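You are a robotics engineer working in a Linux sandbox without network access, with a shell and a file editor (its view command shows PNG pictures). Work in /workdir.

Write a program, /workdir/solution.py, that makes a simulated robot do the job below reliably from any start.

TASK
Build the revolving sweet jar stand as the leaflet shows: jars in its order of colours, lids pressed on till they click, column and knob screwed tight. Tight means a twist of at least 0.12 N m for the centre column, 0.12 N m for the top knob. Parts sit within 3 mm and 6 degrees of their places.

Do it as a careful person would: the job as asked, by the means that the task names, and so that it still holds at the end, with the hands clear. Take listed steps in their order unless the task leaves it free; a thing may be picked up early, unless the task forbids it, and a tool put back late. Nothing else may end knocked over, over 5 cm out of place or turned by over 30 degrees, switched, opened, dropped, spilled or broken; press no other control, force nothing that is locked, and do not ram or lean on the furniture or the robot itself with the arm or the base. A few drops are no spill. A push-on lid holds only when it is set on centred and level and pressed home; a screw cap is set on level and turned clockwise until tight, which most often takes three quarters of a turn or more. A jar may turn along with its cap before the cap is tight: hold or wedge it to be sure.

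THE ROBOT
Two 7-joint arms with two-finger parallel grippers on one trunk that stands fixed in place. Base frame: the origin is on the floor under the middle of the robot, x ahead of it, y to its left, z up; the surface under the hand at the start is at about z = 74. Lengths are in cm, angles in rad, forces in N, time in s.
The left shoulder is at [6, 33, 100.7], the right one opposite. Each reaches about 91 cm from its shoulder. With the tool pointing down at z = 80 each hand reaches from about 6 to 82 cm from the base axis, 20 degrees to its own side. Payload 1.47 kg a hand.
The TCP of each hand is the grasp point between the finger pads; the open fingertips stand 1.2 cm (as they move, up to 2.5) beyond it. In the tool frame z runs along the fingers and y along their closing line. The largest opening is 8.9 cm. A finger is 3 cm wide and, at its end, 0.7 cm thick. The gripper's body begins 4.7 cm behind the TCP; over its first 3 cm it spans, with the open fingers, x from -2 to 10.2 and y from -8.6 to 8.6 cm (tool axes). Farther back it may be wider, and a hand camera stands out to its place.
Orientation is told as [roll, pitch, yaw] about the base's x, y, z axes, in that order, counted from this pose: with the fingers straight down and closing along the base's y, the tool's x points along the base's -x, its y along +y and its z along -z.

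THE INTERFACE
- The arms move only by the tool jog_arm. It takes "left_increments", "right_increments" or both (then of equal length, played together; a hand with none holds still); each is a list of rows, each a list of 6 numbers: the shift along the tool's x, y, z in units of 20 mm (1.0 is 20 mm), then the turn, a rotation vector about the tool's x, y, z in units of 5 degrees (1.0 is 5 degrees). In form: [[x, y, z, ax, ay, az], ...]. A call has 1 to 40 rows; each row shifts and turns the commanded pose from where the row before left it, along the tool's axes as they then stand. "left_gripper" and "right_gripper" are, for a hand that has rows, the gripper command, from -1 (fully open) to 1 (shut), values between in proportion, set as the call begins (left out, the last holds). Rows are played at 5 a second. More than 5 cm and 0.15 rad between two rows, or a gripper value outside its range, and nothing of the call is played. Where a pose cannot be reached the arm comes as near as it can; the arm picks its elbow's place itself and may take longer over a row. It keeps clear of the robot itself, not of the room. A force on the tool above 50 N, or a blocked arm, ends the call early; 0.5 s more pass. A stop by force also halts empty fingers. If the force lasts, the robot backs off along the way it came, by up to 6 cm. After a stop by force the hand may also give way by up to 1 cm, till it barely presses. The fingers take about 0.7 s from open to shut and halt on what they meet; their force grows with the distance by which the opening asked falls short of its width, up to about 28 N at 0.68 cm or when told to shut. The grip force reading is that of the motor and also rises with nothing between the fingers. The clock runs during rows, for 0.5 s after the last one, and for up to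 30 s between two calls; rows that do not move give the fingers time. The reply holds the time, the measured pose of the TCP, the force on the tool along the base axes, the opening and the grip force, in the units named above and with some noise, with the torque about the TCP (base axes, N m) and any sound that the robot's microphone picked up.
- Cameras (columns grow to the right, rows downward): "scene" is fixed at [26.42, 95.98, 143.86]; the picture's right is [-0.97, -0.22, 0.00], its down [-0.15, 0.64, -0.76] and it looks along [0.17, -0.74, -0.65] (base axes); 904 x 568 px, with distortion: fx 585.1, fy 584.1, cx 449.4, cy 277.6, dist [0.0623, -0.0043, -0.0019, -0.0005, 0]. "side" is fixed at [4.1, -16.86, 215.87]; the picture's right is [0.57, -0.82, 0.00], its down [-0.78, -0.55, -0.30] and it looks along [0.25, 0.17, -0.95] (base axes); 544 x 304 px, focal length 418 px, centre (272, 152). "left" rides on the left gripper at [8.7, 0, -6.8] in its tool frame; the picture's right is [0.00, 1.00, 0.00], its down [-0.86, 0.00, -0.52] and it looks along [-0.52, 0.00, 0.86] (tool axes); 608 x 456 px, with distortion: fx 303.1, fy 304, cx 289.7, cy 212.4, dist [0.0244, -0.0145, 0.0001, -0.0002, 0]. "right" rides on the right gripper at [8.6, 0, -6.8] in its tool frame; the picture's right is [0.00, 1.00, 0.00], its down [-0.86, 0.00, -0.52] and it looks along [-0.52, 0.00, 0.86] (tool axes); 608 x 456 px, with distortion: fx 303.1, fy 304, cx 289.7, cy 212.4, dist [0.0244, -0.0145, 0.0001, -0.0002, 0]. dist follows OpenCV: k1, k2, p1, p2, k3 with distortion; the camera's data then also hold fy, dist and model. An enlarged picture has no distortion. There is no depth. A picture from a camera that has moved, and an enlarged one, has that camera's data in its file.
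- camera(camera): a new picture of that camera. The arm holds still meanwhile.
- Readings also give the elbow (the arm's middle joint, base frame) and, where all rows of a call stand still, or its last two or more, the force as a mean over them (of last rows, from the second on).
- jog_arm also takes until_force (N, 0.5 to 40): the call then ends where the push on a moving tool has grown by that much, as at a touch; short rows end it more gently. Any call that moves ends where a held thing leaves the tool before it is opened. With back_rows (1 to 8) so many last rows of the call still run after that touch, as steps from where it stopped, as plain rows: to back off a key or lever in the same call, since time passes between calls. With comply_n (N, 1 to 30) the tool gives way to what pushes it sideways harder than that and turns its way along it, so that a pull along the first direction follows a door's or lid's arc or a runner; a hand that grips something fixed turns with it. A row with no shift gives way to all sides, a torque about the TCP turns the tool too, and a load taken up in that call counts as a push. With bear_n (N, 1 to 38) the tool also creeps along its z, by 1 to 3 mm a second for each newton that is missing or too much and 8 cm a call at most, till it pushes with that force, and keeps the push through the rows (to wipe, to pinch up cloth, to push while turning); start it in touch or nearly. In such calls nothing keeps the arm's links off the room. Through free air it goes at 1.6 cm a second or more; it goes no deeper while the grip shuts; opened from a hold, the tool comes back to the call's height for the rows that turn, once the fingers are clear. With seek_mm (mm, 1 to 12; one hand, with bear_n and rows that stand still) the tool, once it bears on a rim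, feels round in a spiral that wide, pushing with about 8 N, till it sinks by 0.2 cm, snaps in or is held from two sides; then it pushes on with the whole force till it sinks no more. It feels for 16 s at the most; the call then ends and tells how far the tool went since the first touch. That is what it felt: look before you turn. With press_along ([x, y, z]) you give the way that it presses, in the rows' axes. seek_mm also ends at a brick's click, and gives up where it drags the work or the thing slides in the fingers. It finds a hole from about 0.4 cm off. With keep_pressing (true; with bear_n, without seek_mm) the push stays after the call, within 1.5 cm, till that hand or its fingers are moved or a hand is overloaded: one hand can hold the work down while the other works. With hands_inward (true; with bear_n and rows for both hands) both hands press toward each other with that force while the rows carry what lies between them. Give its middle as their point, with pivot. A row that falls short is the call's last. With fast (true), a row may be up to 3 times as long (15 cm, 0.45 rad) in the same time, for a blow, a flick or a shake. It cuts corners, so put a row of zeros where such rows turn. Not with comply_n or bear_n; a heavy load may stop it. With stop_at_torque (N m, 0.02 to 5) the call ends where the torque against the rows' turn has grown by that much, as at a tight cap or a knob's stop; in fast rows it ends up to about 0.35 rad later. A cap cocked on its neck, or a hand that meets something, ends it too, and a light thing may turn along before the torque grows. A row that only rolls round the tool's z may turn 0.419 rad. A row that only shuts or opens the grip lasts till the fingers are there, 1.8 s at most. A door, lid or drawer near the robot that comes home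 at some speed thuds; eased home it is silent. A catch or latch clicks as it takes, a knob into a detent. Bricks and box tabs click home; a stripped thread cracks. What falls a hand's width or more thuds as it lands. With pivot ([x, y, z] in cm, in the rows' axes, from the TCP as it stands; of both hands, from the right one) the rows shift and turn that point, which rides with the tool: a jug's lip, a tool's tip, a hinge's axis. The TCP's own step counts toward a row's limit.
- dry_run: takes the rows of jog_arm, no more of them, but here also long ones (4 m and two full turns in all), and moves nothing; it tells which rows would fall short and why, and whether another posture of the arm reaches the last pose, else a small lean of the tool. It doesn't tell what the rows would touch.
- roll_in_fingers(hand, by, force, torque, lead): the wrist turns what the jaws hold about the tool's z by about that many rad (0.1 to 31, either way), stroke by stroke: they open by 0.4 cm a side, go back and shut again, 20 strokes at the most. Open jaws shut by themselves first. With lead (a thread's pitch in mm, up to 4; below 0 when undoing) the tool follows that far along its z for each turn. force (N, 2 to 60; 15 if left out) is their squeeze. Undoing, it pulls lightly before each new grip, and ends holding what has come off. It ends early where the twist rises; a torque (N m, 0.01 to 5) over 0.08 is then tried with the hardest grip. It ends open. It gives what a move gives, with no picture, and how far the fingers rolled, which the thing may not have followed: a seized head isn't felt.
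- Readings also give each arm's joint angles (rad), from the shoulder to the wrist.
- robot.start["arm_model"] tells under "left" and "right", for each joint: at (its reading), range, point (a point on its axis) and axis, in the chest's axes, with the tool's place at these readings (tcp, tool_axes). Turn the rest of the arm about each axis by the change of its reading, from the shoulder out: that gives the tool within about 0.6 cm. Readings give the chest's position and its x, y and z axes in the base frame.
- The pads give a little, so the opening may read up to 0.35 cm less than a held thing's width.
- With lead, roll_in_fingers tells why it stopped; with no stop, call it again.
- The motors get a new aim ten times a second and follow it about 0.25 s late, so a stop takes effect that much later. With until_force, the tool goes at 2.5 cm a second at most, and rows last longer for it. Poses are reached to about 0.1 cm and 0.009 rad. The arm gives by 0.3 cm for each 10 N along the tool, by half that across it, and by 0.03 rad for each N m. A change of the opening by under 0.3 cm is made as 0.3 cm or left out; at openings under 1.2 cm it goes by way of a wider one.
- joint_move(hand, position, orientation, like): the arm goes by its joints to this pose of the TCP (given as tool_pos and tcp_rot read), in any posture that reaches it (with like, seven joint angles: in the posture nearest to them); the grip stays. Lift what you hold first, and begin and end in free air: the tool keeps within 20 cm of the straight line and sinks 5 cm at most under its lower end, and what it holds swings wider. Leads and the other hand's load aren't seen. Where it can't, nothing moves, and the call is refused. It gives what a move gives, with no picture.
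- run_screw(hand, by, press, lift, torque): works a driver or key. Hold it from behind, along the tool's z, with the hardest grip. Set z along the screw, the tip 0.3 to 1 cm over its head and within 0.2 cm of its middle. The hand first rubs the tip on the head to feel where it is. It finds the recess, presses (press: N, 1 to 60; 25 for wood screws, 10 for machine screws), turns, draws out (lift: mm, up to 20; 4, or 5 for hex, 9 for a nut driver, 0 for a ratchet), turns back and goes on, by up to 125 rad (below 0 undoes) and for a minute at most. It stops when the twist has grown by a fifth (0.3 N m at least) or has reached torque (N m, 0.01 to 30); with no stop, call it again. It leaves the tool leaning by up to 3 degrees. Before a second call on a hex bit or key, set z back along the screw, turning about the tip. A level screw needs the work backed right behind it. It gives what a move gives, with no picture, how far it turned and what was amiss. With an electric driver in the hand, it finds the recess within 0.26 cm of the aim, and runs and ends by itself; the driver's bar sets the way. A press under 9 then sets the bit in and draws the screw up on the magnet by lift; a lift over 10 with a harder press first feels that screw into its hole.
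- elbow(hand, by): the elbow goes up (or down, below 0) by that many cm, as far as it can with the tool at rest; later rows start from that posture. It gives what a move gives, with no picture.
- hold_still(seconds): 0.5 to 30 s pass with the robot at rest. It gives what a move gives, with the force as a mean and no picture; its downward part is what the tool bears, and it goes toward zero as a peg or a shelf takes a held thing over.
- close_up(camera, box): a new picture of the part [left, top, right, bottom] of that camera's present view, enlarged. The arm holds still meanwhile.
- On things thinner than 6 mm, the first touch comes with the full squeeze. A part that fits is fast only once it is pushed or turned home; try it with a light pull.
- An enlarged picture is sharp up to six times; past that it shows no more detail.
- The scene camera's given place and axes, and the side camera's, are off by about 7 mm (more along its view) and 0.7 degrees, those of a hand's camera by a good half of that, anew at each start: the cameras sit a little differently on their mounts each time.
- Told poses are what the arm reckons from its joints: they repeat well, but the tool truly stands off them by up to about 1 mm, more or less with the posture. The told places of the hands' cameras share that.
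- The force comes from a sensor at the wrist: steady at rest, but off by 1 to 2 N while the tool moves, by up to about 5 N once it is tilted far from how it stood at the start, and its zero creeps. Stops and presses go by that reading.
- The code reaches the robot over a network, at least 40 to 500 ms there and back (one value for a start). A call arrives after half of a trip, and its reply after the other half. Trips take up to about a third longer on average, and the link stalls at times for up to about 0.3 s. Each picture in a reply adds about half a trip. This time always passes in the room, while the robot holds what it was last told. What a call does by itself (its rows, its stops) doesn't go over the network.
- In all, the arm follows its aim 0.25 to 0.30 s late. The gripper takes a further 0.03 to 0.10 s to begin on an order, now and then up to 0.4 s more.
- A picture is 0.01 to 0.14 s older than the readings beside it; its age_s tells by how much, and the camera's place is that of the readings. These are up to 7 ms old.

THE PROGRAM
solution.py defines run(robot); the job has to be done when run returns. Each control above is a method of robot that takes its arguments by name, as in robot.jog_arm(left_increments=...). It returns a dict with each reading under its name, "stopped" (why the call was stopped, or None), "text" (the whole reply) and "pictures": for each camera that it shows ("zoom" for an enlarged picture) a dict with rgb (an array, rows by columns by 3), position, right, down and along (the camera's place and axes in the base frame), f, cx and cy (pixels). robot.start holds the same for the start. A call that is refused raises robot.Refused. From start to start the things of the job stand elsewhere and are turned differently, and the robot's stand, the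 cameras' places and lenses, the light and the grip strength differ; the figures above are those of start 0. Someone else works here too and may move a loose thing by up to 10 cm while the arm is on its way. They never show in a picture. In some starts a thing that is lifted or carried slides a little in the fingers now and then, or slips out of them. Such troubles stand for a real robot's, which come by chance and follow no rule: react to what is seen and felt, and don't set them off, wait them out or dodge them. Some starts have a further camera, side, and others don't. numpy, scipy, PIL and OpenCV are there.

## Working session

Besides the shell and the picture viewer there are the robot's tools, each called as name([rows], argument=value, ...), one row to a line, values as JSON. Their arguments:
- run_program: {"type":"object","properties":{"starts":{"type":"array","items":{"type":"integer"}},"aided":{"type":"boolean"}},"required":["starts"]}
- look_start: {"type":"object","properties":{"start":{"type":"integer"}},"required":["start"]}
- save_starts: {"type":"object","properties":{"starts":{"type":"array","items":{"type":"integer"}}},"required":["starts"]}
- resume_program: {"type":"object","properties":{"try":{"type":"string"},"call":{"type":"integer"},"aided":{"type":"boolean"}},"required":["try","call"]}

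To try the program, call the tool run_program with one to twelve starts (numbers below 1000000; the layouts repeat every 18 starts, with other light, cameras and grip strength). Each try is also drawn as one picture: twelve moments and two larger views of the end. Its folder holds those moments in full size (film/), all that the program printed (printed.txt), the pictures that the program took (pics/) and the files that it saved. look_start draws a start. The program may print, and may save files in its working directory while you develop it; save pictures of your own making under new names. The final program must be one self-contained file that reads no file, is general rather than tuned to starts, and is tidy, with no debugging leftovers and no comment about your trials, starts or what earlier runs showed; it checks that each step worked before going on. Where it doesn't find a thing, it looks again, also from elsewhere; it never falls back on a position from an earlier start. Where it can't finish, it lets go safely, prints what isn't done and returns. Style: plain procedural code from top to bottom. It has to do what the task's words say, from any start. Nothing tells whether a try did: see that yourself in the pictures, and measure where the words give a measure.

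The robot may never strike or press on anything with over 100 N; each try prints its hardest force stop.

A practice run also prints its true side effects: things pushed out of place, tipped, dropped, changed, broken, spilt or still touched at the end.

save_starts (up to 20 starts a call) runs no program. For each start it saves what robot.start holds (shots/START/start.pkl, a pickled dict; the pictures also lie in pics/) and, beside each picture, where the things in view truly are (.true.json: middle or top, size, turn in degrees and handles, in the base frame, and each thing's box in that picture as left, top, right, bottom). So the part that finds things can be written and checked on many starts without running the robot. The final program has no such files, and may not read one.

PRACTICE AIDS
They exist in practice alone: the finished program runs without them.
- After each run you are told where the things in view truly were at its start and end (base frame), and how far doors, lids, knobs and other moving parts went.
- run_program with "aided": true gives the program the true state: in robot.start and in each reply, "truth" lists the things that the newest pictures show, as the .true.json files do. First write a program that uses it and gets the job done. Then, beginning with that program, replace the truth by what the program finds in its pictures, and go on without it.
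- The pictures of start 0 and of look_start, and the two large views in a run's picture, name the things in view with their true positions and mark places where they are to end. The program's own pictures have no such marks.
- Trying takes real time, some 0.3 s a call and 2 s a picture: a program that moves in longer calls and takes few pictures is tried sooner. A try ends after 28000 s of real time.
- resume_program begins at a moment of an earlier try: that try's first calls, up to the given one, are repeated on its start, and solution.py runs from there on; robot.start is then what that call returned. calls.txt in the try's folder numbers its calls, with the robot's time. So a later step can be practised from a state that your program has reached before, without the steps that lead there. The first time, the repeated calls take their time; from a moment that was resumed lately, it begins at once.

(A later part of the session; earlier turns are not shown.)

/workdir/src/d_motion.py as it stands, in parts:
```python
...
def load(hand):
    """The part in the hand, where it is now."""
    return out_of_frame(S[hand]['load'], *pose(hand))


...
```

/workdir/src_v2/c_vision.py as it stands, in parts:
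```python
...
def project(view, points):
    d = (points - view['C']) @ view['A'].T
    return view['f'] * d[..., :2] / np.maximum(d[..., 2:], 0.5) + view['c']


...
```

```bash
cd /workdir && cat src/d_motion.py src/e_search.py
```

```text
# ---------------------------------------------------------------- moving

def act(control, **arguments):
    S['reply'] = getattr(S['robot'], control)(**arguments)
    S['clicked'] = S['clicked'] or 'snap' in str(S['reply'].get('heard'))
    return S['reply']


def pose(hand):
    angles = S['reply'][hand + '_tcp_rot']
    return np.array(S['reply'][hand + '_tool_pos'], float), Rotation.from_euler('xyz', angles).as_matrix() @ TOOL_DOWN


def gap(hand):
    return S['reply'][hand + '_finger_gap']


def force(hand):
    return np.array(S['reply'][hand + '_force'], float)


def load(hand):
    """The part in the hand, where it is now."""
    return out_of_frame(S[hand]['load'], *pose(hand))


def aim(hand):
    """The pose last commanded, which the next rows start from; the measured one where they differ."""
    p, R = pose(hand)
    told_p, told_R = S[hand].get('aim', (p, R))
    if np.linalg.norm(p - told_p) > 0.07 or np.linalg.norm(turn_between(R, told_R)) > 0.007:
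        return p, R
    return told_p, told_R


def line(start, end, step):
    """Poses evenly spaced from after `start` to `end`."""
    (pa, Ra), (pb, Rb) = start, end
    swing = turn_between(Ra, Rb)
    count = int(max(1, np.ceil(np.linalg.norm(pb - pa) / step), np.ceil(np.linalg.norm(swing) / 0.14)))
    return [(pa + (pb - pa) * t, turn(swing * t) @ Ra) for t in np.arange(1, count + 1) / count]


def rows_for(start, poses):
    return [[float(v) for v in (*((pb - pa) @ Ra / 2), *(turn_between(Ra, Rb) @ Ra / np.radians(5)))]
            for (pa, Ra), (pb, Rb) in zip([start, *poses], poses)]


def follow(hand, poses, opening=None, **options):
    """Plays these poses, a row each. Returns why it stopped, or None."""
    if opening is not None:
        options[hand + '_gripper'] = float(np.clip(1 - 2 * opening / FULL_GAP, -1, 1))
    rows, stopped = rows_for(aim(hand), poses), None
    while rows and not stopped:
        stopped = act('jog_arm', **{hand + '_increments': rows[:40]}, **options)['stopped']
        rows = rows[40:]
    S[hand]['aim'] = poses[-1]
    if S[hand]['load'] and gap(hand) < S[hand]['load']['width'] - 0.6:
        part, S[hand]['load'] = load(hand), None
        lose(part)
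        raise Trouble(f"the {part['name']} slipped out of the fingers")
    return stopped


def move(hand, p, R=None, step=2.0, **options):
    start = aim(hand)
    return follow(hand, line(start, (p, start[1] if R is None else R), step), **options)


def shift(hand, by, **options):
    return move(hand, aim(hand)[0] + by, **options)


def set_fingers(hand, opening):
    follow(hand, [aim(hand)], opening=opening)


# ---------------------------------------------------------------- reach and room

def dot(a, b):
    return (a * b).sum(-1, keepdims=True)


def arm_shape(hand, p, R):
    """For one or many tool poses, with the elbow up: the wrist, the elbow, the wrist's bend and its roll."""
    axis, shoulder = R[..., 2], S[hand]['shoulder']
    wrist = flange = p - WRIST_LENGTH * axis
    for _ in range(3):
        span = np.clip(np.linalg.norm(wrist - shoulder, axis=-1, keepdims=True), 8, UPPER_ARM + FOREARM)
        along = unit(wrist - shoulder)
        up = unit(EZ - along * along[..., 2:])
        ahead = (UPPER_ARM ** 2 - FOREARM ** 2 + span ** 2) / (2 * span)
        elbow = shoulder + ahead * along + np.sqrt(np.maximum(UPPER_ARM ** 2 - ahead ** 2, 0)) * up
        link = unit(wrist - elbow)
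        link = unit(link + FOREARM_DROOP * np.cross(np.cross(up, along), link))
        out = unit(link - axis * dot(link, axis))
        wrist = flange - WRIST_OFFSET * out
    roll = np.arctan2(dot(np.cross(R[..., 0], out), axis), dot(out, R[..., 0]))[..., 0]
    bend = np.arccos(np.clip(dot(link, axis), -1, 1))[..., 0]
    return wrist, elbow, bend, roll if hand == 'left' else -roll


def strain(hand, p, R):
    """How near tool poses come to the arm's limits: 0 at ease, 1 at a limit."""
    wrist, _, bend, roll = arm_shape(hand, p, R)
    span = np.linalg.norm(wrist - S[hand]['shoulder'], axis=-1)
    return np.max([(span - 58) / 5.8, (23 - span) / 6, (np.abs(roll) - 1.2) / 1.5, (0.8 - bend) / 0.45, 0 * span], axis=0)


def finger_balls(opening):
    """Balls (x, y, z, radius) in the tool frame round the fingers."""
    y, tip = opening / 2, tip_length(opening)
    half = np.array([(x, y + .35, tip - back, .4) for x in (-1.1, 0, 1.1) for back in (.4, 1.4, 2.6, 3.8)]
                    + [(0, y + .7, tip - back, .9) for back in (2.2, 3.6)])
    return np.vstack([half, half * [1, -1, 1, 1]])


def body_balls(opening):
    """The same for the fingers' links, the gripper's body, its camera and the box on its back."""
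    y, tip = opening / 2, tip_length(opening)
    half = np.array([(0, y + 1.6, tip - 5.6, 1.8), (0, y + 2.8, tip - 7.6, 2.1), (0, 2.5, -7, 2.3), (0, 2.5, -11.5, 4),
                     (0, 4, -15.5, 1.6), (9.6, 1.2, -6.9, 2.2), (9.6, 3.5, -6.9, 2.2), (-4, .5, -9.2, 1.5),
                     (-4, .5, -11.3, 1.5)])
    return np.vstack([half, half * [1, -1, 1, 1], [(6, 0, -10.5, 3), (0, 0, -16, 4.6), (0, 0, -21, 5), (0, 0, -26, 5.6)]])


def obstacles(without=None):
    return np.vstack([S['leaflet'], *[posts(part) for name, part in S['things'].items() if name != without]])


def placed_balls(balls, p, R):
    middles = p[:, None] + np.einsum('nij,bj->nbi', R, balls[:, :3])
    return np.dstack([middles, np.tile(balls[:, 3], (len(p), 1))])


def lowest(balls):
    return (balls[..., 2] - balls[..., 3]).min(-1) - S['table']


def room(hand, p, R, opening, around, carried=None, floor=0.0):
    """For many tool poses, the least distance from the arm and what it carries to the posts `around`.

    The table counts as well: for the gripper's body as it is, and for everything at the height `floor`.
    """
    p, R = np.array(p), np.array(R)
    body = placed_balls(body_balls(opening), p, R)
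    wrist, elbow, _, _ = arm_shape(hand, p, R)
    links = np.stack([np.column_stack([wrist + t * (elbow - wrist), 6 + 0 * p[:, 0]]) for t in (0, .2, .4, .6)], 1)
    ends = finger_balls(opening)
    if carried:
        ends = np.vstack([ends, np.pad(hull_points(carried), ((0, 0), (0, 1)))])
    balls = np.hstack([body, links, placed_balls(ends, p, R)])
    least = np.minimum(lowest(balls) - floor if floor else np.inf, lowest(body))
    for n, each in enumerate(balls):
        near = around[((around[:, :2] > each[:, :2].min(0) - 16) & (around[:, :2] < each[:, :2].max(0) + 16)).all(1)]
        beside = np.linalg.norm(each[:, None, :2] - near[:, :2], axis=2) - near[:, 2]
        over = each[:, 2:3] - near[:, 3]
        least[n] = (np.hypot(np.maximum(beside, 0), np.maximum(over, 0)) - each[:, 3:]).min(initial=least[n])
    return least


def into_reach(hand, p, R):
    """The position drawn in toward the shoulder as far as the arm's length demands."""
    shoulder = S[hand]['shoulder']
    while np.linalg.norm(arm_shape(hand, p, R)[0] - shoulder) > 63.8 and apart(p, shoulder) > 30:
        p = p - 0.3 * heading(bearing_of(p - shoulder))
    return p


def sweep(hand, end):
    """Poses to `end` on an arc round the shoulder, turning whichever way the last joint allows."""
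    (pa, Ra), (pb, Rb), shoulder = aim(hand), end, S[hand]['shoulder']
    a, b = (np.array([apart(p, shoulder), bearing_of(p - shoulder), p[2]]) for p in (pa, pb))
    _, _, z, w = Rotation.from_matrix(Rb @ Ra.T).as_quat()
    short = wrap(2 * np.arctan2(z, w))
    lean = turn_between(Ra, turn(-short * EZ) @ Rb)
    ways = []
    for yaw in (short, short - np.sign(short) * 2 * np.pi):
        count = int(2 + max(np.linalg.norm(pb - pa) / 2.5, (abs(yaw) + np.linalg.norm(lean)) / 0.135))
        t = np.linspace(0, 1, count)[:, None]
        p = np.array([shoulder * [1, 1, 0] + r * heading(angle) + z * EZ for r, angle, z in a + t * (b - a)])
        R = turn(t * yaw * EZ) @ turn(t * lean) @ Ra
        rolls = np.unwrap([S['reply'][hand + '_joint angles'][6], *arm_shape(hand, p, R)[3]])
        ways.append((abs(rolls[-1]), list(zip(p, R))))
    return min(ways, key=lambda way: way[0])[1]


def route(hand, end, opening):
    """The lowest way to `end` that keeps clear of everything known, or None."""
    start, path, around = aim(hand), sweep(hand, end), obstacles()
    far = apart(start[0], end[0]) > 5 or np.linalg.norm(turn_between(start[1], end[1])) > 0.5

    def lifted(heights):
        return [(into_reach(hand, p + EZ * (height - p[2]), R), R) for (p, R), height in zip(path, heights)]

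    def clearance(heights):
        return np.minimum(room(hand, *zip(*lifted(heights)), opening, around, S[hand]['load'], CRUISE * far), 2.5)

    low, clear = min(start[0][2], end[0][2]), []
    while not clear or (clear[-1].min() < 2.5 and low + 1.5 * len(clear) < S['table'] + 42):
        clear.append(clearance(np.full(len(path), low + 1.5 * len(clear))))
    needed = low + 1.5 * np.argmax(clear, axis=0)
    direct = [0, -1] if S[hand]['load'] else slice(None)
    needed[direct] = np.maximum(needed, [p[2] for p, _ in path])[direct]
    needed = np.max([np.r_[needed[1:], 0], needed, np.r_[0, needed[:-1]]], axis=0)
    heights = np.minimum(np.maximum.accumulate(needed), np.maximum.accumulate(needed[::-1])[::-1])
    ramp = 4.0 * np.abs(np.arange(len(path))[:, None] - np.arange(len(path)))
    heights = (heights - ramp).max(1)
    corners = [start, *lifted(heights)[:1], *lifted(heights), *lifted(heights)[-1:], end]
    poses = [step for a, b in zip(corners, corners[1:]) for step in line(a, b, 3.0)]
    return poses if clearance(heights).min() > 0.8 else None


def within_reach(hand, poses):
    """Asks the robot whether its arm can follow these poses."""
    every = len(poses) // 39 + 1
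    rows = rows_for(aim(hand), poses[::-every][::-1])
    return not any('fall short' in key for key in S['robot'].dry_run(**{hand + '_increments': rows}))


def raise_elbow(hand):
    drop = arm_shape(hand, *pose(hand))[1][2] - S['reply'][hand + '_elbow'][2]
    if drop > 4:
        act('elbow', hand=hand, by=float(drop))


def travel(hand, p, R, opening=None, below=0.0):
    """Takes the hand over all obstacles to a pose from which it can go on `below` straight down. Says if it did."""
    other = 'right' if hand == 'left' else 'left'
    if not S[other]['parked']:
        park(other)
    S[hand]['parked'] = False
    return go_to(hand, p, R, opening, below)


def go_to(hand, p, R, opening=None, below=0.0):
    raise_elbow(hand)
    poses = route(hand, (p, R), max(gap(hand), opening or 0))
    if poses is None or not within_reach(hand, poses + [(p - below * EZ, R)]):
        return False
    if follow(hand, poses, opening):
        S['bumped'] = hand
        raise Trouble(f'the {hand} arm was stopped on its way')
    raise_elbow(hand)
    return np.linalg.norm(pose(hand)[0] - p) < 0.5 and np.linalg.norm(turn_between(pose(hand)[1], R)) < 0.04


def park(hand):
    """Takes the hand high up to its own side."""
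    side = 0.5 if hand == 'left' else -0.5
    p = (S[hand]['shoulder'] + 36 * heading(side)) * [1, 1, 0] + (S['table'] + 36) * EZ
    S[hand]['parked'] = go_to(hand, p, tool_axes(2 * side))


# ---------------------------------------------------------------- knowing where things are

def lookouts(round_number):
    """Places (hand, position, camera's side) from which the hands see the whole table; other ones each round."""
    out, height = (0, 12, -6)[round_number], S['table'] + (34, 29, 31)[round_number]
    for hand, x, y in (('right', 40, -2), ('right', 42, 22), ('left', 38, 38), ('left', 42, 12), ('left', 42, -12)):
        side = (np.pi / 2 if hand == 'left' else -np.pi / 2) * (1, 0.5, 0.1)[round_number]
        yield hand, (S[hand]['shoulder'] + [x + out, y, 0]) * [1, 1, 0] + height * EZ, side


def view_from(hand, p, side):
    """The wide picture from this place in a list; the list is empty where the hand can't get there."""
    R = tool_axes(side)
    if not travel(hand, into_reach(hand, p, R), R, None if S[hand]['load'] else FULL_GAP):
        return []
    if 'offset' not in S[hand] and not any(calibrate(hand) > 0.45 for _ in range(2)):
        del S[hand]['offset']
        return []
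    return [look(hand)]


def survey():
    """Finds all parts, the leaflet, and the stretch of table that the parts lie on."""
    views = []
    for round_number in range(3):
        for lookout in lookouts(round_number):
            views += view_from(*lookout)
        spot_missing(views)
        S['leaflet'] = spot_leaflet(views)
        if len(S['things']) == len(PARTS):
            break
    if len(S['things']) < 3:
        raise Trouble('the parts were not found')
    hull = cv2.convexHull(np.array([part['o'][:2] for part in S['things'].values()], np.float32))
    grid = [(x, y) for x in np.arange(10.0, 90, 2) for y in np.arange(-60.0, 100, 2)]
    S['ground'] = np.array([(*spot, cv2.pointPolygonTest(hull, spot, True)) for spot in grid])


def lose(part):
    S['things'].pop(part['name'], None)
    S['last seen'][part['name']] = middle_of(part)


def find(name):
    """The part as last seen. A lost one is sought near where it was, then all over the table."""
    places = []
    if name in S['last seen']:
        spot = S['last seen'][name]
        hand = 'left' if spot[1] > -8 else 'right'
        for side in bearing_of(spot - S[hand]['shoulder']) + np.array([1.5, -1.5]):
            places.append((hand, (spot + 4 * heading(side)) * [1, 1, 0] + (S['table'] + 27) * EZ, side))
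    for place in places + [lookout for n in range(3) for lookout in lookouts(n)]:
        if name in S['things']:
            break
        spot_missing(view_from(*place))
    if name not in S['things']:
        raise Trouble(f'the {name} was not found')
    return S['things'][name]


def neighbours(part):
    return [other for name, other in S['things'].items() if name != part['name'] and apart(other['o'], part['o']) < 25]


def seen(part):
    """Whether enough of a part's edges were found."""
    return part['score'] > {'column': 0.32, 'knob': 0.32, 'lid': 0.5, 'bearing': 0.45}.get(part['kind'], 0.38)


def inspect(hand, part):
    """A close look at a part on the table. Returns it as it is, or None where it is not there."""
    view = look(hand, hull_points(part), 2.5)
    found = fit_resting(view, part, 2.0, neighbours(part))
    if part['kind'] in FALLEN and len(postures(part)) > 1:
        middle = part['o'] + telling_height(part) * part['R'][:, 2]
        spot = view['C'] + (middle - view['C']) * (S['table'] - view['C'][2]) / (middle[2] - view['C'][2])
        found = max(found, recognise(view, part, spot), key=lambda guess: guess['score'])
    if not seen(found):
        S['mistakes'] = [*S['mistakes'][-5:], part]
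        lose(part)
        return None
    S['things'][part['name']] = found
    return found
```

```bash
cd /workdir && cat src/f_handle.py
```

```text
# ---------------------------------------------------------------- picking up and putting down

def grip_on(part, hand, side, lean=0.0, roll=0.0):
    """A way to take a part: the camera's side, the hand's lean, and its roll round a lying part."""
    if upright(part):
        width, tips = GRIPS[part['kind']]
        middle = spot = part['o'] + tips * EZ
    else:
        width = FALLEN[part['kind']]['width']
        middle = part['o'] + FALLEN[part['kind']]['along'] * part['R'][:, 2]
        spot = middle - (0.55 if roll else 0.9) * EZ
    R, tip, Q = tool_axes(side + lie_of(part), lean), tip_length(width) - 0.4, turn(roll * part['R'][:, 2])
    p = spot - R @ [-1.1 * np.clip(lean / 0.8, -1, 1), 0, tip]
    p[2] = spot[2] + 0.4 + tip * np.cos(lean) + 1.1 * abs(np.sin(lean))
    lift = max(posts(part)[:, 3].max() - spot[2] + 2.5, 9.0 if 'carrier' in part['kind'] else 6.0)
    return dict(hand=hand, way=(side, lean, roll), p=middle + Q @ (p - middle), R=Q @ R, lift=lift,
                part=dict(part, R=Q @ part['R'], width=width), opening=width + (1.1 if roll else SLACK))


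def lie_of(part):
    return 0.0 if upright(part) else bearing_of(part['R'][:, 2])


def costs(hand, poses, lift, opening, around, carried=None):
    """What it costs to go down into these poses from `lift` above; infinite where it can't be done."""
    p, R = (np.array(values) for values in zip(*poses))
    total = np.maximum(strain(hand, p, R), strain(hand, p + lift * EZ, R))
    can = total < 1
    total[~can] = np.inf
    if can.any():
        clear = room(hand, p[can], R[can], opening, around, carried)
        total[can] += np.where(clear > 0.4, 1.5 / np.clip(clear, 0.4, 4), np.inf)
    return total


def rated(grips, extra=0.0):
    """Those of these grips, all by one hand on one part, that can be done, each with its cost."""
    first = grips[0]
    total = costs(first['hand'], [(grip['p'], grip['R']) for grip in grips], first['lift'], first['opening'],
                  obstacles(first['part']['name']))
    return [dict(grip, cost=cost + extra) for grip, cost in zip(grips, total) if np.isfinite(cost)]


def final_grips(part, hand='left'):
    """Grips straight from above on an upright part; on a lying one, those that can stand it up."""
    if upright(part):
        return rated([grip_on(part, hand, side) for side in np.arange(24) * np.pi / 12])
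    return rated([grip_on(part, hand, np.pi * (lean > 0), lean) for lean in FALLEN[part['kind']]['leans']])


def all_grips(part):
    """Grips on a part, the best first. Each is `ready` for building, or tells at what `tilt` to set the part down."""
    if upright(part):
        grips = [dict(grip, ready=True, tilt=0.0) for grip in final_grips(part)]
        sides, rolls, tilt = np.arange(24) * np.pi / 12, (0,), 0.0
    else:
        grips = [dict(grip, ready=False, tilt=FALLEN[part['kind']]['righted'], cost=grip['cost'] + 0.5 * (hand == 'right'))
                 for hand in ('left', 'right') for grip in final_grips(part, hand)]
        sides, rolls, tilt = (0, np.pi), (0, .15, -.15, .3, -.3, .5, -.5), tilt_of(part)
    for hand in ('left', 'right'):
        for roll in rolls:
            for lean in (0, .15, -.15, .3, -.3, .45, -.45, .65, .85):
                ways = rated([grip_on(part, hand, side, lean, roll) for side in sides], 2.5 + 3 * abs(lean) + 6 * abs(roll))
                grips += [dict(grip, ready=False, tilt=tilt) for grip in ways]
    for grip in grips:
        grip['cost'] += sum(np.linalg.norm(turn_between(R, grip['R'])) < 0.6 for R in S['failed grips'])
    return sorted(grips, key=lambda grip: grip['cost'])


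def approach(name):
    """Brings a hand over the part and looks at it. Returns the grip, or None where it has to be planned anew."""
    part = find(name)
    for grip in all_grips(part)[:6]:
        if travel(grip['hand'], grip['p'] + grip['lift'] * EZ, grip['R'], grip['opening'], grip['lift']):
            break
        S['failed grips'].append(grip['R'])
    else:
        raise Trouble(f'no hand can get at the {name}')
    found = inspect(grip['hand'], part)
    if not found or apart(found['o'], part['o']) > 1.2 or found['R'][:, 2] @ part['R'][:, 2] < 0.99:
        return None
    return dict(grip, **grip_on(found, grip['hand'], *grip['way']))


def pick_up(grip):
    hand, part = grip['hand'], grip['part']
    move(hand, grip['p'] + grip['lift'] * EZ, grip['R'])
    move(hand, grip['p'], step=0.5, until_force=5)
    reached = pose(hand)[0][2] < grip['p'][2] + 0.3
    if reached:
        set_fingers(hand, 0)
    widest = max(part['width'], GRIPS[part['kind']][0])
    if not (reached and part['width'] - 0.45 < gap(hand) < widest + 0.2):
        set_fingers(hand, grip['opening'])
        shift(hand, grip['lift'] * EZ)
        S['failed grips'].append(grip['R'])
        lose(part)
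        raise Trouble(f"the {part['name']} was not where the fingers went")
    held = into_frame(S['things'].pop(part['name']) | part, *pose(hand))
    axis = held['R'][:, 2]
    held.update(o=held['o'] * [1, 0, 1], R=turn(np.cross(axis, axis * [1, 0, 1])) @ held['R'])
    S[hand]['load'] = held
    first = look_at_load(hand)
    S[hand]['look'] = first if seen(first) and alike(first, held, 0.35) else dict(held, score=1.0)
    shift(hand, 3 * EZ, step=1.0)


def look_at_load(hand):
    """The load as it looks in the hand's camera, in the tool frame."""
    part, R = load(hand), pose(hand)[1]
    view = look(hand, hull_points(part), 1.0)
    found = fit(view, part, [0.3 * R[:, 2], 0.03 * R[:, 1], 0.15 * R[:, 0]], [0.04 * R[:, 1]], 0.5)
    return into_frame(found, *pose(hand))


def check_load(hand):
    """Sees how far the part has slid in the fingers since it was last looked at."""
    before, now = S[hand]['look'], look_at_load(hand)
    if seen(before) and seen(now):
        S[hand]['load'] = out_of_frame(into_frame(S[hand]['load'], before['o'], before['R']), now['o'], now['R'])
        S[hand]['look'] = now


def pose_for(hand, part):
    """The tool pose that brings the load to where this part is."""
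    held = S[hand]['load']
    R = part['R'] @ held['R'].T
    return part['o'] - R @ held['o'], R


def resting_places(hand, tilt):
    """Free places for the load, the best first: in good reach of the left hand and with room round them."""
    part, around = load(hand), obstacles()
    size = max(radius_of(part['kind']), height_of(part['kind']) / 2 if tilt else 0)
    spots = S['ground'][S['ground'][:, 2] > size - 2, :2]
    free = (np.linalg.norm(spots[:, None] - around[:, :2], axis=2) - around[:, 2]).min(1) - size
    left, own, stand, way = (np.linalg.norm(spots - point[:2], axis=1) for point in
                             (S['left']['shoulder'], S[hand]['shoulder'], S['things']['foot']['o'], part['o']))
    cost = (np.clip(8 - free, 0, None) / 3 + np.clip(abs(left - 46) - 16, 0, None) / 2 + np.clip(own - 64, 0, None)
            + np.clip(SITE + 3 - stand, 0, None) / 2 + way / 80 + 99 * (free < 1.5))
    places = []
    while cost.min() < 99 and len(places) < 24 * 16:
        best = cost.argmin()
        there = [resting(part, turn(yaw * EZ) @ levelled(part, tilt), spots[best], height_of(part['kind']) / 2)
                 for yaw in np.arange(24) * np.pi / 12]
        more = costs(hand, [pose_for(hand, place) for place in there], 8.0, part['width'] + SLACK, around, S[hand]['load'])
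        places += [(cost[best] + extra + abs(wrap(n * np.pi / 12)) / 10, place)
                   for n, (extra, place) in enumerate(zip(more, there))]
        cost[np.linalg.norm(spots - spots[best], axis=1) < 5] = 99
    places = sorted([place for place in places if np.isfinite(place[0])], key=lambda place: place[0])[:60]
    if tilt > 1:
        places = [(cost + min([grip['cost'] for grip in final_grips(place)], default=20), place) for cost, place in places]
    return [place for _, place in sorted(places, key=lambda place: place[0])]


def lower(hand, part, beyond, entry=0.0):
    """Lowers the load to where this part is, slowly at the end and at the height `entry`.

    Says how high it stays; where it meets nothing down to `beyond` that place, minus infinity.
    """
    p, R = pose_for(hand, part)
    heights = [aim(hand)[0][2] - p[2]]
    while heights[-1] > -beyond or len(heights) < 2:
        slow = min(abs(heights[-1] - entry + 0.2), heights[-1]) < 1.0
        heights.append(heights[-1] - (0.2 if slow else 0.5))
    move(hand, p + heights[0] * EZ, R)
    touched = follow(hand, [(p + height * EZ, R) for height in heights[1:]], until_force=4)
    return load(hand)['o'][2] - part['o'][2] if touched else -np.inf


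def ease_in(hand, seat, beyond, entry):
    """Lowers the load onto its seat; where it catches, it may slide or feel its way in. Says how high it stays."""
    above = lower(hand, seat, beyond, entry)
    for way in (dict(comply_n=1.5), dict(comply_n=1.5), dict(seek_mm=4), dict(comply_n=1.5)):
        if above < 0.25 or above > entry + 0.6:
            break
        follow(hand, [aim(hand)] * 6, bear_n=8, **way)
        shift(hand, 0.1 * EZ)
        part = load(hand)
        above = lower(hand, dict(part, o=np.r_[part['o'][:2], seat['o'][2]]), beyond)
    return above


def let_go(hand, rise):
    opening, S[hand]['load'] = gap(hand) + SLACK + 0.4, None
    set_fingers(hand, opening)
    shift(hand, rise * EZ)


def put_down(hand, tilt):
    """Sets the load on a free piece of table at this tilt."""
    for place in resting_places(hand, tilt)[:30:3]:
        p, R = pose_for(hand, place)
        if not travel(hand, p + 3 * EZ, R, below=3):
            continue
        check_load(hand)
        place = resting(load(hand), levelled(load(hand), tilt), middle_of(place), height_of(place['kind']) / 2)
        if abs(lower(hand, place, 0.7)) < 0.7:
            let_go(hand, max(posts(place)[:, 3].max() - p[2] + 5, 4))
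            S['things'][place['name']] = place
            if 0 < tilt < 1:
                lose(place)
            return
        shift(hand, 4 * EZ)
    raise Trouble(f"there is no free place for the {load(hand)['name']}")


def lift(name):
    """Picks a part up in the best way there is. Returns the grip."""
    for _ in range(6):
        grip = approach(name)
        if grip:
            pick_up(grip)
            return grip
    raise Trouble(f'the {name} could not be made out')


def take(name):
    """Gets the part upright into the left hand, by way of standing it up or moving it nearer where need be."""
    for _ in range(6):
        grip = lift(name)
        if grip['ready']:
            return
        put_down(grip['hand'], grip['tilt'])
    raise Trouble(f'the {name} could not be taken')
```

```bash
cd /workdir && cat src/g_build.py; cat dev/debug.py; cat dev/mk.py; cat dev/lg.py; cat dev/ed.py
```

```text
# ---------------------------------------------------------------- the stand

def stand_parts():
    """The foot and the carriers on it, from the bottom up; all else rides on one of them."""
    return [name for name in ('foot', 'large carrier', 'small carrier') if name == 'foot' or name in S['used']]


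def on_axis(level):
    return S['things']['foot']['o'] + LEVELS[level] * EZ


def over_ring(carrier, ring, height, spread=1.0):
    base = S['things'][carrier]
    return base['o'] + base['R'] @ (spread * ring_offsets(carrier)[ring] + height * EZ)


def in_the_way(part, hand):
    return neighbours(part) + ([load(hand)] if S[hand]['load'] else [])


def update_stand(found):
    moved = (middle_of(found) - middle_of(S['things'][found['name']])) * [1, 1, 0]
    for name in stand_parts():
        S['things'][name]['o'] = S['things'][name]['o'] + moved
    S['things'][found['name']] = found


def sight(guide, swing=0.12):
    """Looks at the foot or a carrier with all that is on it, and brings the stand up to date. Returns the view."""
    part = S['things'][guide]
    view = look('left', np.vstack([hull_points(piece) for piece in pieces(part)]), 0.5)
    if guide == 'foot':
        found = fit(view, part, [EX, EY], (), 1.0, others=in_the_way(part, 'left'))
    else:
        part = dict(part, R=turn(0.3 * turn_between(part['R'], levelled(part))) @ part['R'])
        found = fit(view, part, [0.1 * EX, 0.1 * EY], [0.15 * EZ, 0.04 * EX, 0.04 * EY], 0.5, swing,
                    in_the_way(part, 'left'))
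    if not seen(found):
        return None
    update_stand(found)
    return view


def find_stand():
    """Seeks the stand from above, all round the place where it was."""
    part = S['things'][stand_parts()[-1]]
    hand = 'right' if S['left']['load'] and 'rings' in SHAPES[S['left']['load']['kind']] else 'left'
    top = max(posts(S['things'][name])[:, 3].max() for name in stand_parts())
    steps = np.arange(-10, 11, 4.0)
    for side in bearing_of(part['o'] - S[hand]['shoulder']) + np.array([0, 1.5, -1.5]):
        for view in view_from(hand, (part['o'] + 4 * heading(side)) * [1, 1, 0] + (top + 19) * EZ, side):
            others = [load(hand)] if S[hand]['load'] else []
            found = max([fit(view, dict(part, o=part['o'] + [x, y, 0]), [EX, EY], (), 2.5, others=others)
                         for x in steps for y in steps if np.hypot(x, y) < 12], key=lambda guess: guess['score'])
            if part['name'] != 'foot':
                swing = np.pi / SHAPES[part['kind']]['rings'][0]
                found = fit(view, found, [EX, EY], [0.15 * EZ], 1.0, swing, others)
            if seen(found):
                update_stand(found)
                return
    raise Trouble('the stand was not found')


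def find_foot():
    """Looks at the bare foot from close by, which also tells the table's height."""
    for side in (0.0, 1.2, -1.2, 0.6):
        foot = find('foot')
        R = tool_axes(bearing_of(foot['o'] - S['left']['shoulder']) + side)
        if travel('left', foot['o'] + 16 * EZ, R) and inspect('left', foot):
            view = look('left', hull_points(S['things']['foot']), 0.5)
            foot = fit(view, S['things']['foot'], [EX, EY, EZ], (), 0.5, others=neighbours(foot))
            if not seen(foot):
                continue
            S['table'] = foot['o'][2]
            for part in S['things'].values():
                part.update(resting(part, part['R'], part['o'], 0))
            S['things']['foot'] = foot
            return
    raise Trouble('the foot was not found')


# ---------------------------------------------------------------- building

def from_stand(name):
    """How far a loose part is from the stand's axis; a lost one counts as nearest."""
    return apart(middle_of(S['things'][name]), S['things']['foot']['o']) if name in S['things'] else 0.0


def unused(kind):
    """The names of the loose parts of this kind, the nearest to the stand first."""
    return sorted([name for name, its_kind, _ in PARTS if its_kind == kind and name not in S['used']], key=from_stand)


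def make_room():
    """Moves those parts away that the growing stand would hem in before their turn comes."""
    late = ['knob', *[colour + ' jar' for colour in UPPER_JARS], *unused('lid')[len(LOWER_JARS):]]
    for name in list(S['things']):
        if name not in ('foot', 'large carrier') and from_stand(name) < (SITE if name in late else LOWER_SITE):
            grip = lift(name)
            put_down(grip['hand'], grip['tilt'])


def hover_over(seat, height):
    """Carries the load to this height above its seat, with the hand turned to where it has most room."""
    part, around = load('left'), obstacles()
    yaws = np.arange(-18, 18) * np.pi / 18
    poses = [pose_for('left', dict(o=seat, R=turn(yaw * EZ) @ levelled(part))) for yaw in yaws]
    around = around[around[:, 3] > seat[2] + GRIPS[part['kind']][1]]
    total = costs('left', poses, height, part['width'] + SLACK, around) + np.abs(yaws) / 20
    for n in np.argsort(total)[:8]:
        if np.isfinite(total[n]) and travel('left', poses[n][0] + height * EZ, poses[n][1], below=height):
            return
    raise Trouble(f"the {part['name']} can't be brought to its place")


def set_in(name, guide, seat_of, entry):
    """Takes a part and lowers it until it bears on its seat, which it enters `entry` higher up. It stays in the hand."""
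    take(name)
    hover_over(seat_of(), entry + 2.5)
    for _ in range(4):
        check_load('left')
        if 'carrier' in name or sight(guide):
            seat = dict(o=seat_of(), R=levelled(load('left')))
            if -0.8 < ease_in('left', seat, 0.9, entry) < 0.3:
                return
            if shift('left', (seat['o'][2] + entry + 2.5 - load('left')['o'][2]) * EZ, step=0.3, until_force=10):
                raise Trouble(f'the {name} is stuck')
            if 'carrier' not in name:
                continue
        find_stand()
        hover_over(seat_of(), entry + 2.5)
    raise Trouble(f'the {name} does not go into its place')


def thread_on(name, level, guide):
    """Lowers a part over the spindle onto its level. Returns it as it sits there."""
    entry = min(tip for tip in SPINDLE_TIPS if tip > LEVELS[level]) - LEVELS[level]
    set_in(name, guide, lambda: on_axis(level), entry)
    return dict(load('left'), o=on_axis(level), R=levelled(load('left')))


def leave(part, base, guide, rise, swing=0.12):
    """Lets go of a part that is built onto `base`, and sees that it stays there."""
    S['used'].append(part['name'])
    if base:
        carrier = S['things'][base]
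        carrier['riders'] = [*carrier.get('riders', ()), into_frame(part, carrier['o'], carrier['R'])]
    else:
        S['things'][part['name']] = part
    let_go('left', rise)
    view = sight(guide, swing)
    if view and base:
        *rest, part = pieces(S['things'][base])
        found = fit(view, part, [0.2 * EX, 0.2 * EY], (), 0.4, others=rest + neighbours(S['things'][base]))


def add_bearing(level):
    leave(thread_on(unused('bearing')[0], level, 'foot'), 'foot', 'foot', 9)


def add_carrier(name):
    leave(thread_on(name, name, 'foot'), None, name, 10)


def screw_down(name):
    """Turns the held part clockwise until the twist tells that it is tight. Says if it went home."""
    turned = 0.0
    while turned < THREAD_TURN[name] + 25:
        reply = act('roll_in_fingers', hand='left', by=31, lead=THREAD_PITCH, torque=TORQUE, force=15)
        turned += max(reply['fingers rolled'], 1.0)
        if 'torque' in str(reply['stopped']):
            if turned > THREAD_TURN[name] - 7:
                return True
            act('roll_in_fingers', hand='left', by=-turned - 1, lead=-THREAD_PITCH, force=30)
            return False
    return False


def add_screw(name, guide):
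    part = thread_on(name, name, guide)
    S['left']['load'] = None
    tight = any(screw_down(name) for _ in range(3))
    sunk = THREAD_TURN[name] / (2 * np.pi) * THREAD_PITCH / 10
    leave(dict(part, o=part['o'] - sunk * EZ, R=UPRIGHT), 'foot', guide, 9, np.pi / SHAPES[guide]['rings'][0])
    if not tight:
        raise Trouble(f'the {name} does not get tight')


def add_jar(name, carrier, ring):
    def seat_of():
        return over_ring(carrier, ring, 0.3, 1.015) * [1, 1, 0] + (on_axis(carrier)[2] + 0.3) * EZ

    set_in(name, carrier, seat_of, 0.9)
    leave(dict(load('left'), o=over_ring(carrier, ring, 0.3), R=S['things'][carrier]['R']), carrier, carrier, 8)


def add_lid(carrier, ring):
    S['clicked'] = False
    set_in(unused('lid')[0], carrier, lambda: over_ring(carrier, ring, 5.8), 0.7)
    leave(dict(load('left'), o=over_ring(carrier, ring, 5.8), R=S['things'][carrier]['R']), carrier, carrier, 4)


def press_lid(carrier, ring):
    """Presses on the lid's knob with the shut fingertips, harder each time, until it clicks."""
    def touch():
        return over_ring(carrier, ring, 5.8 + height_of('lid')) + tip_length(0) * EZ

    if apart(pose('left')[0], touch()) > 1.5:
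        for side in np.arange(12) * np.pi / 6:
            if travel('left', touch() + 4 * EZ, tool_axes(side), 0.0, 5.0) and sight(carrier):
                break
        else:
            raise Trouble('the lid is out of reach')
    set_fingers('left', 0)
    move('left', touch() + 1.0 * EZ)
    move('left', touch() - 1.2 * EZ, step=0.2, until_force=3)
    for push in (20, 30, 38):
        if not S['clicked']:
            follow('left', [aim('left')] * 8, bear_n=push)
    shift('left', 4 * EZ)
    if not S['clicked']:
        sight(carrier)
        raise Trouble('the lid did not click')


# ---------------------------------------------------------------- the job

def steps():
    """The leaflet's steps in their order: what is done, and how."""
    def tier(carrier, colours):
        jars = [(f'the {colour} jar', add_jar, colour + ' jar', carrier, n) for n, colour in enumerate(colours)]
        lids = [(f'{what} the lid of the {colour} jar', step, carrier, n) for n, colour in enumerate(colours)
                for what, step in (('setting on', add_lid), ('pressing', press_lid))]
        return jars + lids

    return [('finding the parts', survey), ('finding the foot', find_foot),
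            ('the lower bearing', add_bearing, 'lower bearing'), ('making room', make_room),
            ('the large carrier', add_carrier, 'large carrier'), ('the column', add_screw, 'column', 'large carrier'),
            *tier('large carrier', LOWER_JARS),
            ('the upper bearing', add_bearing, 'upper bearing'), ('the small carrier', add_carrier, 'small carrier'),
            ('the knob', add_screw, 'knob', 'small carrier'), *tier('small carrier', UPPER_JARS)]


def recover():
    """Frees both hands after a step that went wrong."""
    for hand in ('left', 'right'):
        if S[hand]['load']:
            part = load(hand)
            tilts = [0.0, *FALLEN.get(part['kind'], {}).get('tilts', [])]
            put_down(hand, min(tilts, key=lambda tilt: abs(tilt - tilt_of(part))))


def do(step, *arguments):
    """Does a step, with new tries where it goes wrong. Says if it got done."""
    S['failed grips'] = []
    for _ in range(6):
        try:
            recover()
            step(*arguments)
            return True
        except (Trouble, S['robot'].Refused) as trouble:
            print('Trouble:', trouble)
            if 'not found' in str(trouble):
                break
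    return False


def run(robot):
    S.clear()
    S.update({'robot': robot, 'reply': robot.start, 'table': 74.0, 'things': {}, 'used': [], 'mistakes': [],
              'last seen': {}, 'leaflet': np.zeros((0, 4)), 'clicked': False, 'bumped': None})
    for hand in ('left', 'right'):
        shoulder = robot.start['arm_model'][hand]['point'][0] @ np.array(robot.start['chest axes'])
        S[hand] = dict(shoulder=robot.start['chest position'] + shoulder, load=None, parked=False)
    to_do = steps()
    while to_do and do(*to_do[0][1:]):
        to_do.pop(0)
    do(park, 'left')
    print('Not done: ' + ', '.join(step[0] for step in to_do) if to_do else 'The stand is built.')


# ======================= DEV ONLY
import pickle, time, traceback
np.set_printoptions(suppress=True, linewidth=200, precision=2)
DBG = dict(step=0, n=0, calls=0, truth=[], quiet=0, t0=time.time())
_act, _fit, _hand_view, _run, _do, _spot, _recognise = act, fit, hand_view, run, do, spot_missing, recognise
LOG = open('log.txt', 'w')
def log(*a): print('[%d|%.0fs]' % (DBG['calls'], S['reply']['time_s']), *a, file=LOG, flush=True)
class Counted:
    def __init__(s, r): s._r = r
    def __getattr__(s, n):
        v = getattr(s._r, n)
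        if n in ('start', 'Refused'): return v
        def f(**k):
            DBG['calls'] += 1
            r = v(**k)
            if r.get('truth'): DBG['truth'] = r['truth']
            if n == 'dry_run' and any('fall short' in key for key in r): log('DRY', r['text'][:300])
            return r
        return f
def act(control, **k):
    r = _act(control, **k)
    h = k.get('hand') or ('left' if 'left_increments' in k else 'right')
    skip = ('time_s', 'left_', 'right_', 'chest', 'left joints allow', 'right joints allow')
    extra = [l for l in r['text'].split('\n') if l and not l.startswith(skip)]
    opts = {a.replace(h + '_', ''): round(b, 2) for a, b in k.items() if 'increments' not in a and a != 'hand'}
    w, e, bend, roll = arm_shape(h, *pose(h))
    log(control[:4], h[0], len(k.get(h + '_increments', [])), opts or '', r[h + '_tool_pos'], r[h + '_tcp_rot'], 'F', r[h + '_force'], 'gap', r[h + '_finger_gap'], 'q7 %.2f/%.2f' % (r[h + '_joint angles'][6], roll), 'el %.0f/%.0f' % (r[h + '_elbow'][2], e[2]), extra or '')
    return r
def hand_view(hand, picture):
    v = _hand_view(hand, picture); v['call'] = DBG['calls']
    return v
def overlay(view, parts, others=()):
    im = view['rgb'][:, :, ::-1].copy()
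    for part, col in parts:
        for u in project(view, outline(view, part, others)[0]):
            cv2.circle(im, tuple(int(a) for a in np.round(u * 8)), 7, col, -1, cv2.LINE_AA, 3)
    return im
def true_error(part):
    key = {'large carrier': 'large', 'small carrier': 'small', 'jar': 'sweet jar'}.get(part['kind'], part['kind'])
    c = [t for t in DBG['truth'] if key in t['name']]
    if not c: return ''
    t = min(c, key=lambda t: np.linalg.norm(t['centre'] - middle_of(part)))
    if np.linalg.norm(t['centre'] - middle_of(part)) > 6: return 'ERR?'
    return 'ERR %s tilt %s yaw %s' % (middle_of(part) - t['centre'], t.get('tilt'), t.get('yaw'))
def fit(view, part, shifts, turns=(), span=1.0, swing=0.0, others=(), pivot=None):
    r = _fit(view, part, shifts, turns, span, swing, others, pivot)
    if DBG['quiet']: return r
    DBG['n'] += 1
    name = 'f%03d_c%d_%s' % (DBG['n'], view.get('call', 0), part['kind'].replace(' ', ''))
    log('fit', name, 'o', r['o'], 'd', r['o'] - part['o'], 'axis', r['R'][:, 2], 'yaw %.1f' % np.degrees(bearing_of(r['R'][:, 0])), 'score %.2f' % r['score'], true_error(r))
    im = overlay(view, [(r, (255, 0, 0))], others); cv2.putText(im, '%s %.2f' % (name, r['score']), (5, 20), 0, .6, (0, 0, 255), 2)
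    cv2.imwrite(name + '.jpg', im, [cv2.IMWRITE_JPEG_QUALITY, 80])
    pickle.dump((dict({k: v for k, v in view.items() if k not in ('rgb', 'slopes', 'fingers')}, gap=gap(view['hand']), truth=DBG['truth'], jpg=cv2.imencode('.jpg', view['rgb'], [cv2.IMWRITE_JPEG_QUALITY, 95])[1], fing=cv2.imencode('.png', view['fingers'])[1]), part, shifts, turns, span, swing, others, pivot, r), open(name + '.pkl', 'wb'))
    return r
def recognise(view, part, spot):
    DBG['quiet'] += 1; r = _recognise(view, part, spot); DBG['quiet'] -= 1
    if not DBG['quiet']: log('recognise', r['o'], r['R'][:, 2], 'score %.2f' % r['score'])
    return r
def spot_missing(views):
    before = set(S['things'])
    DBG['quiet'] += 1; _spot(views); DBG['quiet'] -= 1
    log('SPOTTED', ' | '.join('%s %.0f,%.0f %.2f' % (n, *p['o'][:2], p['score']) for n, p in S['things'].items() if n not in before), 'MISSING', [n for n, _, _ in PARTS if n not in S['things'] and n not in S['used']])
    for v in views:
        pickle.dump({k: x for k, x in v.items() if k != 'slopes'}, open('w%03d.pkl' % v['call'], 'wb')) if len(views) == 1 else None
_check_load = check_load
def check_load(hand):
    a = S[hand]['load']; w0 = load(hand); _check_load(hand); b = S[hand]['load']
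    log('LOAD', a['name'], 'slid(tool)', middle_of(b) - middle_of(a), 'rot', turn_between(a['R'], b['R']), 'before', true_error(w0), 'after', true_error(load(hand)))
_lose = lose
def lose(part):
    log('LOSE', part['name'], part['o'], S['reply'].get('heard'), 'since lift %.1f' % (S['reply']['time_s'] - DBG.get('lift', 0))); _lose(part)
_pick_up = pick_up
def pick_up(grip):
    log('GRIP', grip['part']['name'], grip['hand'], np.array(grip['way']), grip['ready'], grip['tilt'], 'cost %.2f' % grip['cost'])
    try: _pick_up(grip)
    finally: DBG['lift'] = S['reply']['time_s']
def do(step, *a):
    log('STEP', step.__name__, a, 'real %.0fs cpu %.0fs' % (time.time() - DBG['t0'], time.process_time()))
    pickle.dump(({k: v for k, v in S.items() if k not in ('robot', 'reply')}, DBG['calls'], DBG['step']), open('state_%04d.pkl' % DBG['calls'], 'wb')); DBG['step'] += 1
    def wrapped(*a):
        try: step(*a)
        except Exception as e:
            log('TROUBLE', repr(e)); raise
    return _do(wrapped, *a)
def run(robot):
    _run(Counted(robot))
    log('END real %.0fs' % (time.time() - DBG['t0']))
"""mk.py [state.pkl [experiment.py]] -> solution.py"""
import sys,glob,base64,zlib
src=''.join(open(f).read() for f in sorted(glob.glob('/workdir/src/*.py')))+open('/workdir/dev/debug.py').read()
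if len(sys.argv)>1:
    blob=base64.b85encode(zlib.compress(open(sys.argv[1],'rb').read())).decode()
    src+='''
import base64, zlib
def run(robot):
    state, calls, done = (pickle.loads(zlib.decompress(base64.b85decode(%r))) + (None,))[:3]
    S.clear(); S.update(state, robot=Counted(robot), reply=robot.start); DBG['calls'] = calls
    for k, v in (('clicked', False),): S.setdefault(k, v)
    S['reply'] = S['robot'].hold_still(seconds=0.5)
    resumed(done)
    log('END')
def resumed(done):
    to_do = steps()[done:]; DBG['step'] = done
    while to_do and do(*to_do[0][1:]): to_do.pop(0)
    print('left:', [t[0] for t in to_do])
'''%blob
    if len(sys.argv)>2: src+=open(sys.argv[2]).read()
open('/workdir/solution.py','w').write(src)
"""lg.py run_dir from_call to_call [grep] : compact log"""
import sys,re
d,a,b=sys.argv[1],int(sys.argv[2]),int(sys.argv[3]); pat=sys.argv[4] if len(sys.argv)>4 else ''
for l in open(f'runs/{d}/log.txt'):
    m=re.match(r'\[(\d+)\|',l)
    if not m or not a<=int(m[1])<=b or not re.search(pat,l): continue
    l=re.sub(r'\["stopped in row (\d+) \(\w+ hand\): the force on the tool changed by as much[^"]*"',r'[touch@\1',l)
    l=re.sub(r" q7 \S+ el \S+",'',l).replace('jog_ ','').replace("'until_force'",'uf').replace("'gripper'",'g').replace(', ',' ')
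    l=re.sub(r'\s+',' ',l); l=re.sub(r'; the commanded pose.*?(?=["\'])','',l)
    print(l[:230])
def sub(f, a, b):
    f='/workdir/src/'+f if '/' not in f else f
    s=open(f).read(); assert s.count(a)==1, (f,a,s.count(a)); open(f,'w').write(s.replace(a,b))
def fn(f, name, new):
    """replace a whole top-level function"""
    import re
    f='/workdir/src/'+f; s=open(f).read(); i=s.index('def %s('%name)
    m=re.search(r'\n\n\n(?=\S)',s[i:]); j=i+m.start() if m else len(s.rstrip('\n'))
    open(f,'w').write(s[:i]+new.strip('\n')+s[j:] if new else s[:i]+s[j+3:])
```

```bash
cd /workdir && cat dev/lib.py && cat dev/e13.py && ls runs | tail -30 && ls runs/017_start0/w*.pkl && python3 - <<'E'
import pickle,cv2,numpy as np
exec(open('dev/lib.py').read())
ims=[]
for n in (144,147):
    v=pickle.load(open(f'runs/017_start0/w{n}.pkl','rb'))
    u=project(v,np.array([49.2,57.1,76.6])).astype(int)
    im=cv2.copyMakeBorder(v['rgb'],100,100,100,100,0)[u[1]:u[1]+200,u[0]:u[0]+200,::-1]
    ims.append(cv2.resize(im,None,fx=2.5,fy=2.5,interpolation=cv2.INTER_CUBIC))
cv2.imwrite('/tmp/a.png',np.hstack(ims))
E
```

```text
import sys,os,glob,pickle,json
import numpy as np, cv2
SRC=''.join(open(f).read() for f in sorted(glob.glob('/workdir/src/*.py')))
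exec(SRC)
np.set_printoptions(suppress=True, linewidth=200, precision=3)

def load_fit(f):
    v, *rest = pickle.load(open(f, 'rb'))
    v.update(rgb=cv2.imdecode(v['jpg'], 1), fingers=cv2.imdecode(v['fing'], 0), slopes={})
    return (v, *rest)
def layout(s):
    import re
    txt=open('/workdir/layouts.txt').read().split('== ')[1:][s%18]; out=[]
    for l in txt.split('\n')[1:]:
        m=re.match(r'\s+([a-z ]+) \[([^\]]*)\] \[[^\]]*\] (\S+) (\S+)',l)
        if m: out.append((m[1],np.array(eval('['+m[2]+']')),float(m[3]),float(m[4])))
    return out
def resumed(done):
    take('bearing 1'); hover_over(on_axis('lower bearing'), 5.2 + 2.5)
    for n, (off, how) in enumerate([((.0,0),'seek'),((.17,0),'seek'),((-.17,0),'seek'),((0,.17),'seek'),((0,-.25),'seek'),((.17,0),'comply'),((0,.2),'comply'),((-.25,0),'comply'),((.45,0),'seek')]):
        check_load('left'); sight('foot')
        seat = dict(o=on_axis('lower bearing') + [*off, 0], R=levelled(load('left'), True))
        above = lower('left', seat, 0.3, 5.2)
        log('TRY', off, how, 'above %.2f' % above)
        for k in range(2):
            if above < .3: break
            if how == 'seek':
                r = act('jog_arm', left_increments=[[0] * 6] * 2, bear_n=8, seek_mm=4)
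            else:
                r = act('jog_arm', left_increments=[[0] * 6] * 6, bear_n=8, comply_n=1.5)
            S['left'].pop('aim')
            l = load('left'); seat = dict(o=np.r_[l['o'][:2], seat['o'][2]], R=l['R'])
            above = lower('left', seat, 0.3, 5.2)
            log('THEN above %.2f' % above, 'off', l['o'] - on_axis('lower bearing'))
        shift('left', (7.7 - above) * EZ, step=1.0)
012_start0
013_start0
014_start0
015_start1
015_start2
015_start3
015_start4
015_start5
015_start6
015_start8
015_start9
016_start0
017_start0
017_start1
018_start1
019_start1
019_start2
019_start3
019_start4
019_start5
019_start6
020_start6
021_start10
021_start11
021_start12
021_start13
021_start14
021_start7
021_start8
021_start9
runs/017_start0/w070.pkl
runs/017_start0/w114.pkl
runs/017_start0/w144.pkl
runs/017_start0/w147.pkl
runs/017_start0/w152.pkl
runs/017_start0/w155.pkl
runs/017_start0/w160.pkl
runs/017_start0/w166.pkl
runs/017_start0/w169.pkl
runs/017_start0/w174.pkl
runs/017_start0/w177.pkl
runs/017_start0/w182.pkl
runs/017_start0/w185.pkl
runs/017_start0/w188.pkl
runs/017_start0/w193.pkl
runs/017_start0/w196.pkl
runs/017_start0/w201.pkl
runs/017_start0/w204.pkl
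runs/017_start0/w207.pkl
runs/017_start0/w212.pkl
runs/017_start0/w215.pkl
runs/017_start0/w220.pkl
runs/017_start0/w223.pkl
runs/017_start0/w226.pkl
runs/017_start0/w229.pkl
runs/017_start0/w232.pkl
runs/017_start0/w237.pkl
runs/017_start0/w240.pkl
runs/017_start0/w245.pkl
runs/017_start0/w248.pkl
runs/017_start0/w251.pkl
runs/017_start0/w256.pkl
runs/017_start0/w259.pkl
runs/017_start0/w264.pkl
runs/017_start0/w267.pkl
runs/017_start0/w270.pkl
runs/017_start0/w275.pkl
runs/017_start0/w278.pkl
runs/017_start0/w283.pkl
runs/017_start0/w286.pkl
runs/017_start0/w289.pkl
runs/017_start0/w292.pkl
runs/017_start0/w295.pkl
runs/017_start0/w300.pkl
runs/017_start0/w303.pkl
runs/017_start0/w308.pkl
runs/017_start0/w311.pkl
runs/017_start0/w314.pkl
runs/017_start0/w319.pkl
runs/017_start0/w322.pkl
runs/017_start0/w327.pkl
runs/017_start0/w330.pkl
runs/017_start0/w333.pkl
runs/017_start0/w338.pkl
runs/017_start0/w341.pkl
runs/017_start0/w346.pkl
runs/017_start0/w349.pkl
runs/017_start0/w352.pkl
runs/017_start0/w355.pkl
runs/017_start0/w358.pkl
runs/017_start0/w363.pkl
runs/017_start0/w366.pkl
runs/017_start0/w371.pkl
runs/017_start0/w374.pkl
runs/017_start0/w377.pkl
runs/017_start0/w382.pkl
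runs/017_start0/w385.pkl
runs/017_start0/w390.pkl
runs/017_start0/w393.pkl
runs/017_start0/w396.pkl
runs/017_start0/w401.pkl
runs/017_start0/w404.pkl
runs/017_start0/w409.pkl
runs/017_start0/w412.pkl
runs/017_start0/w415.pkl
```

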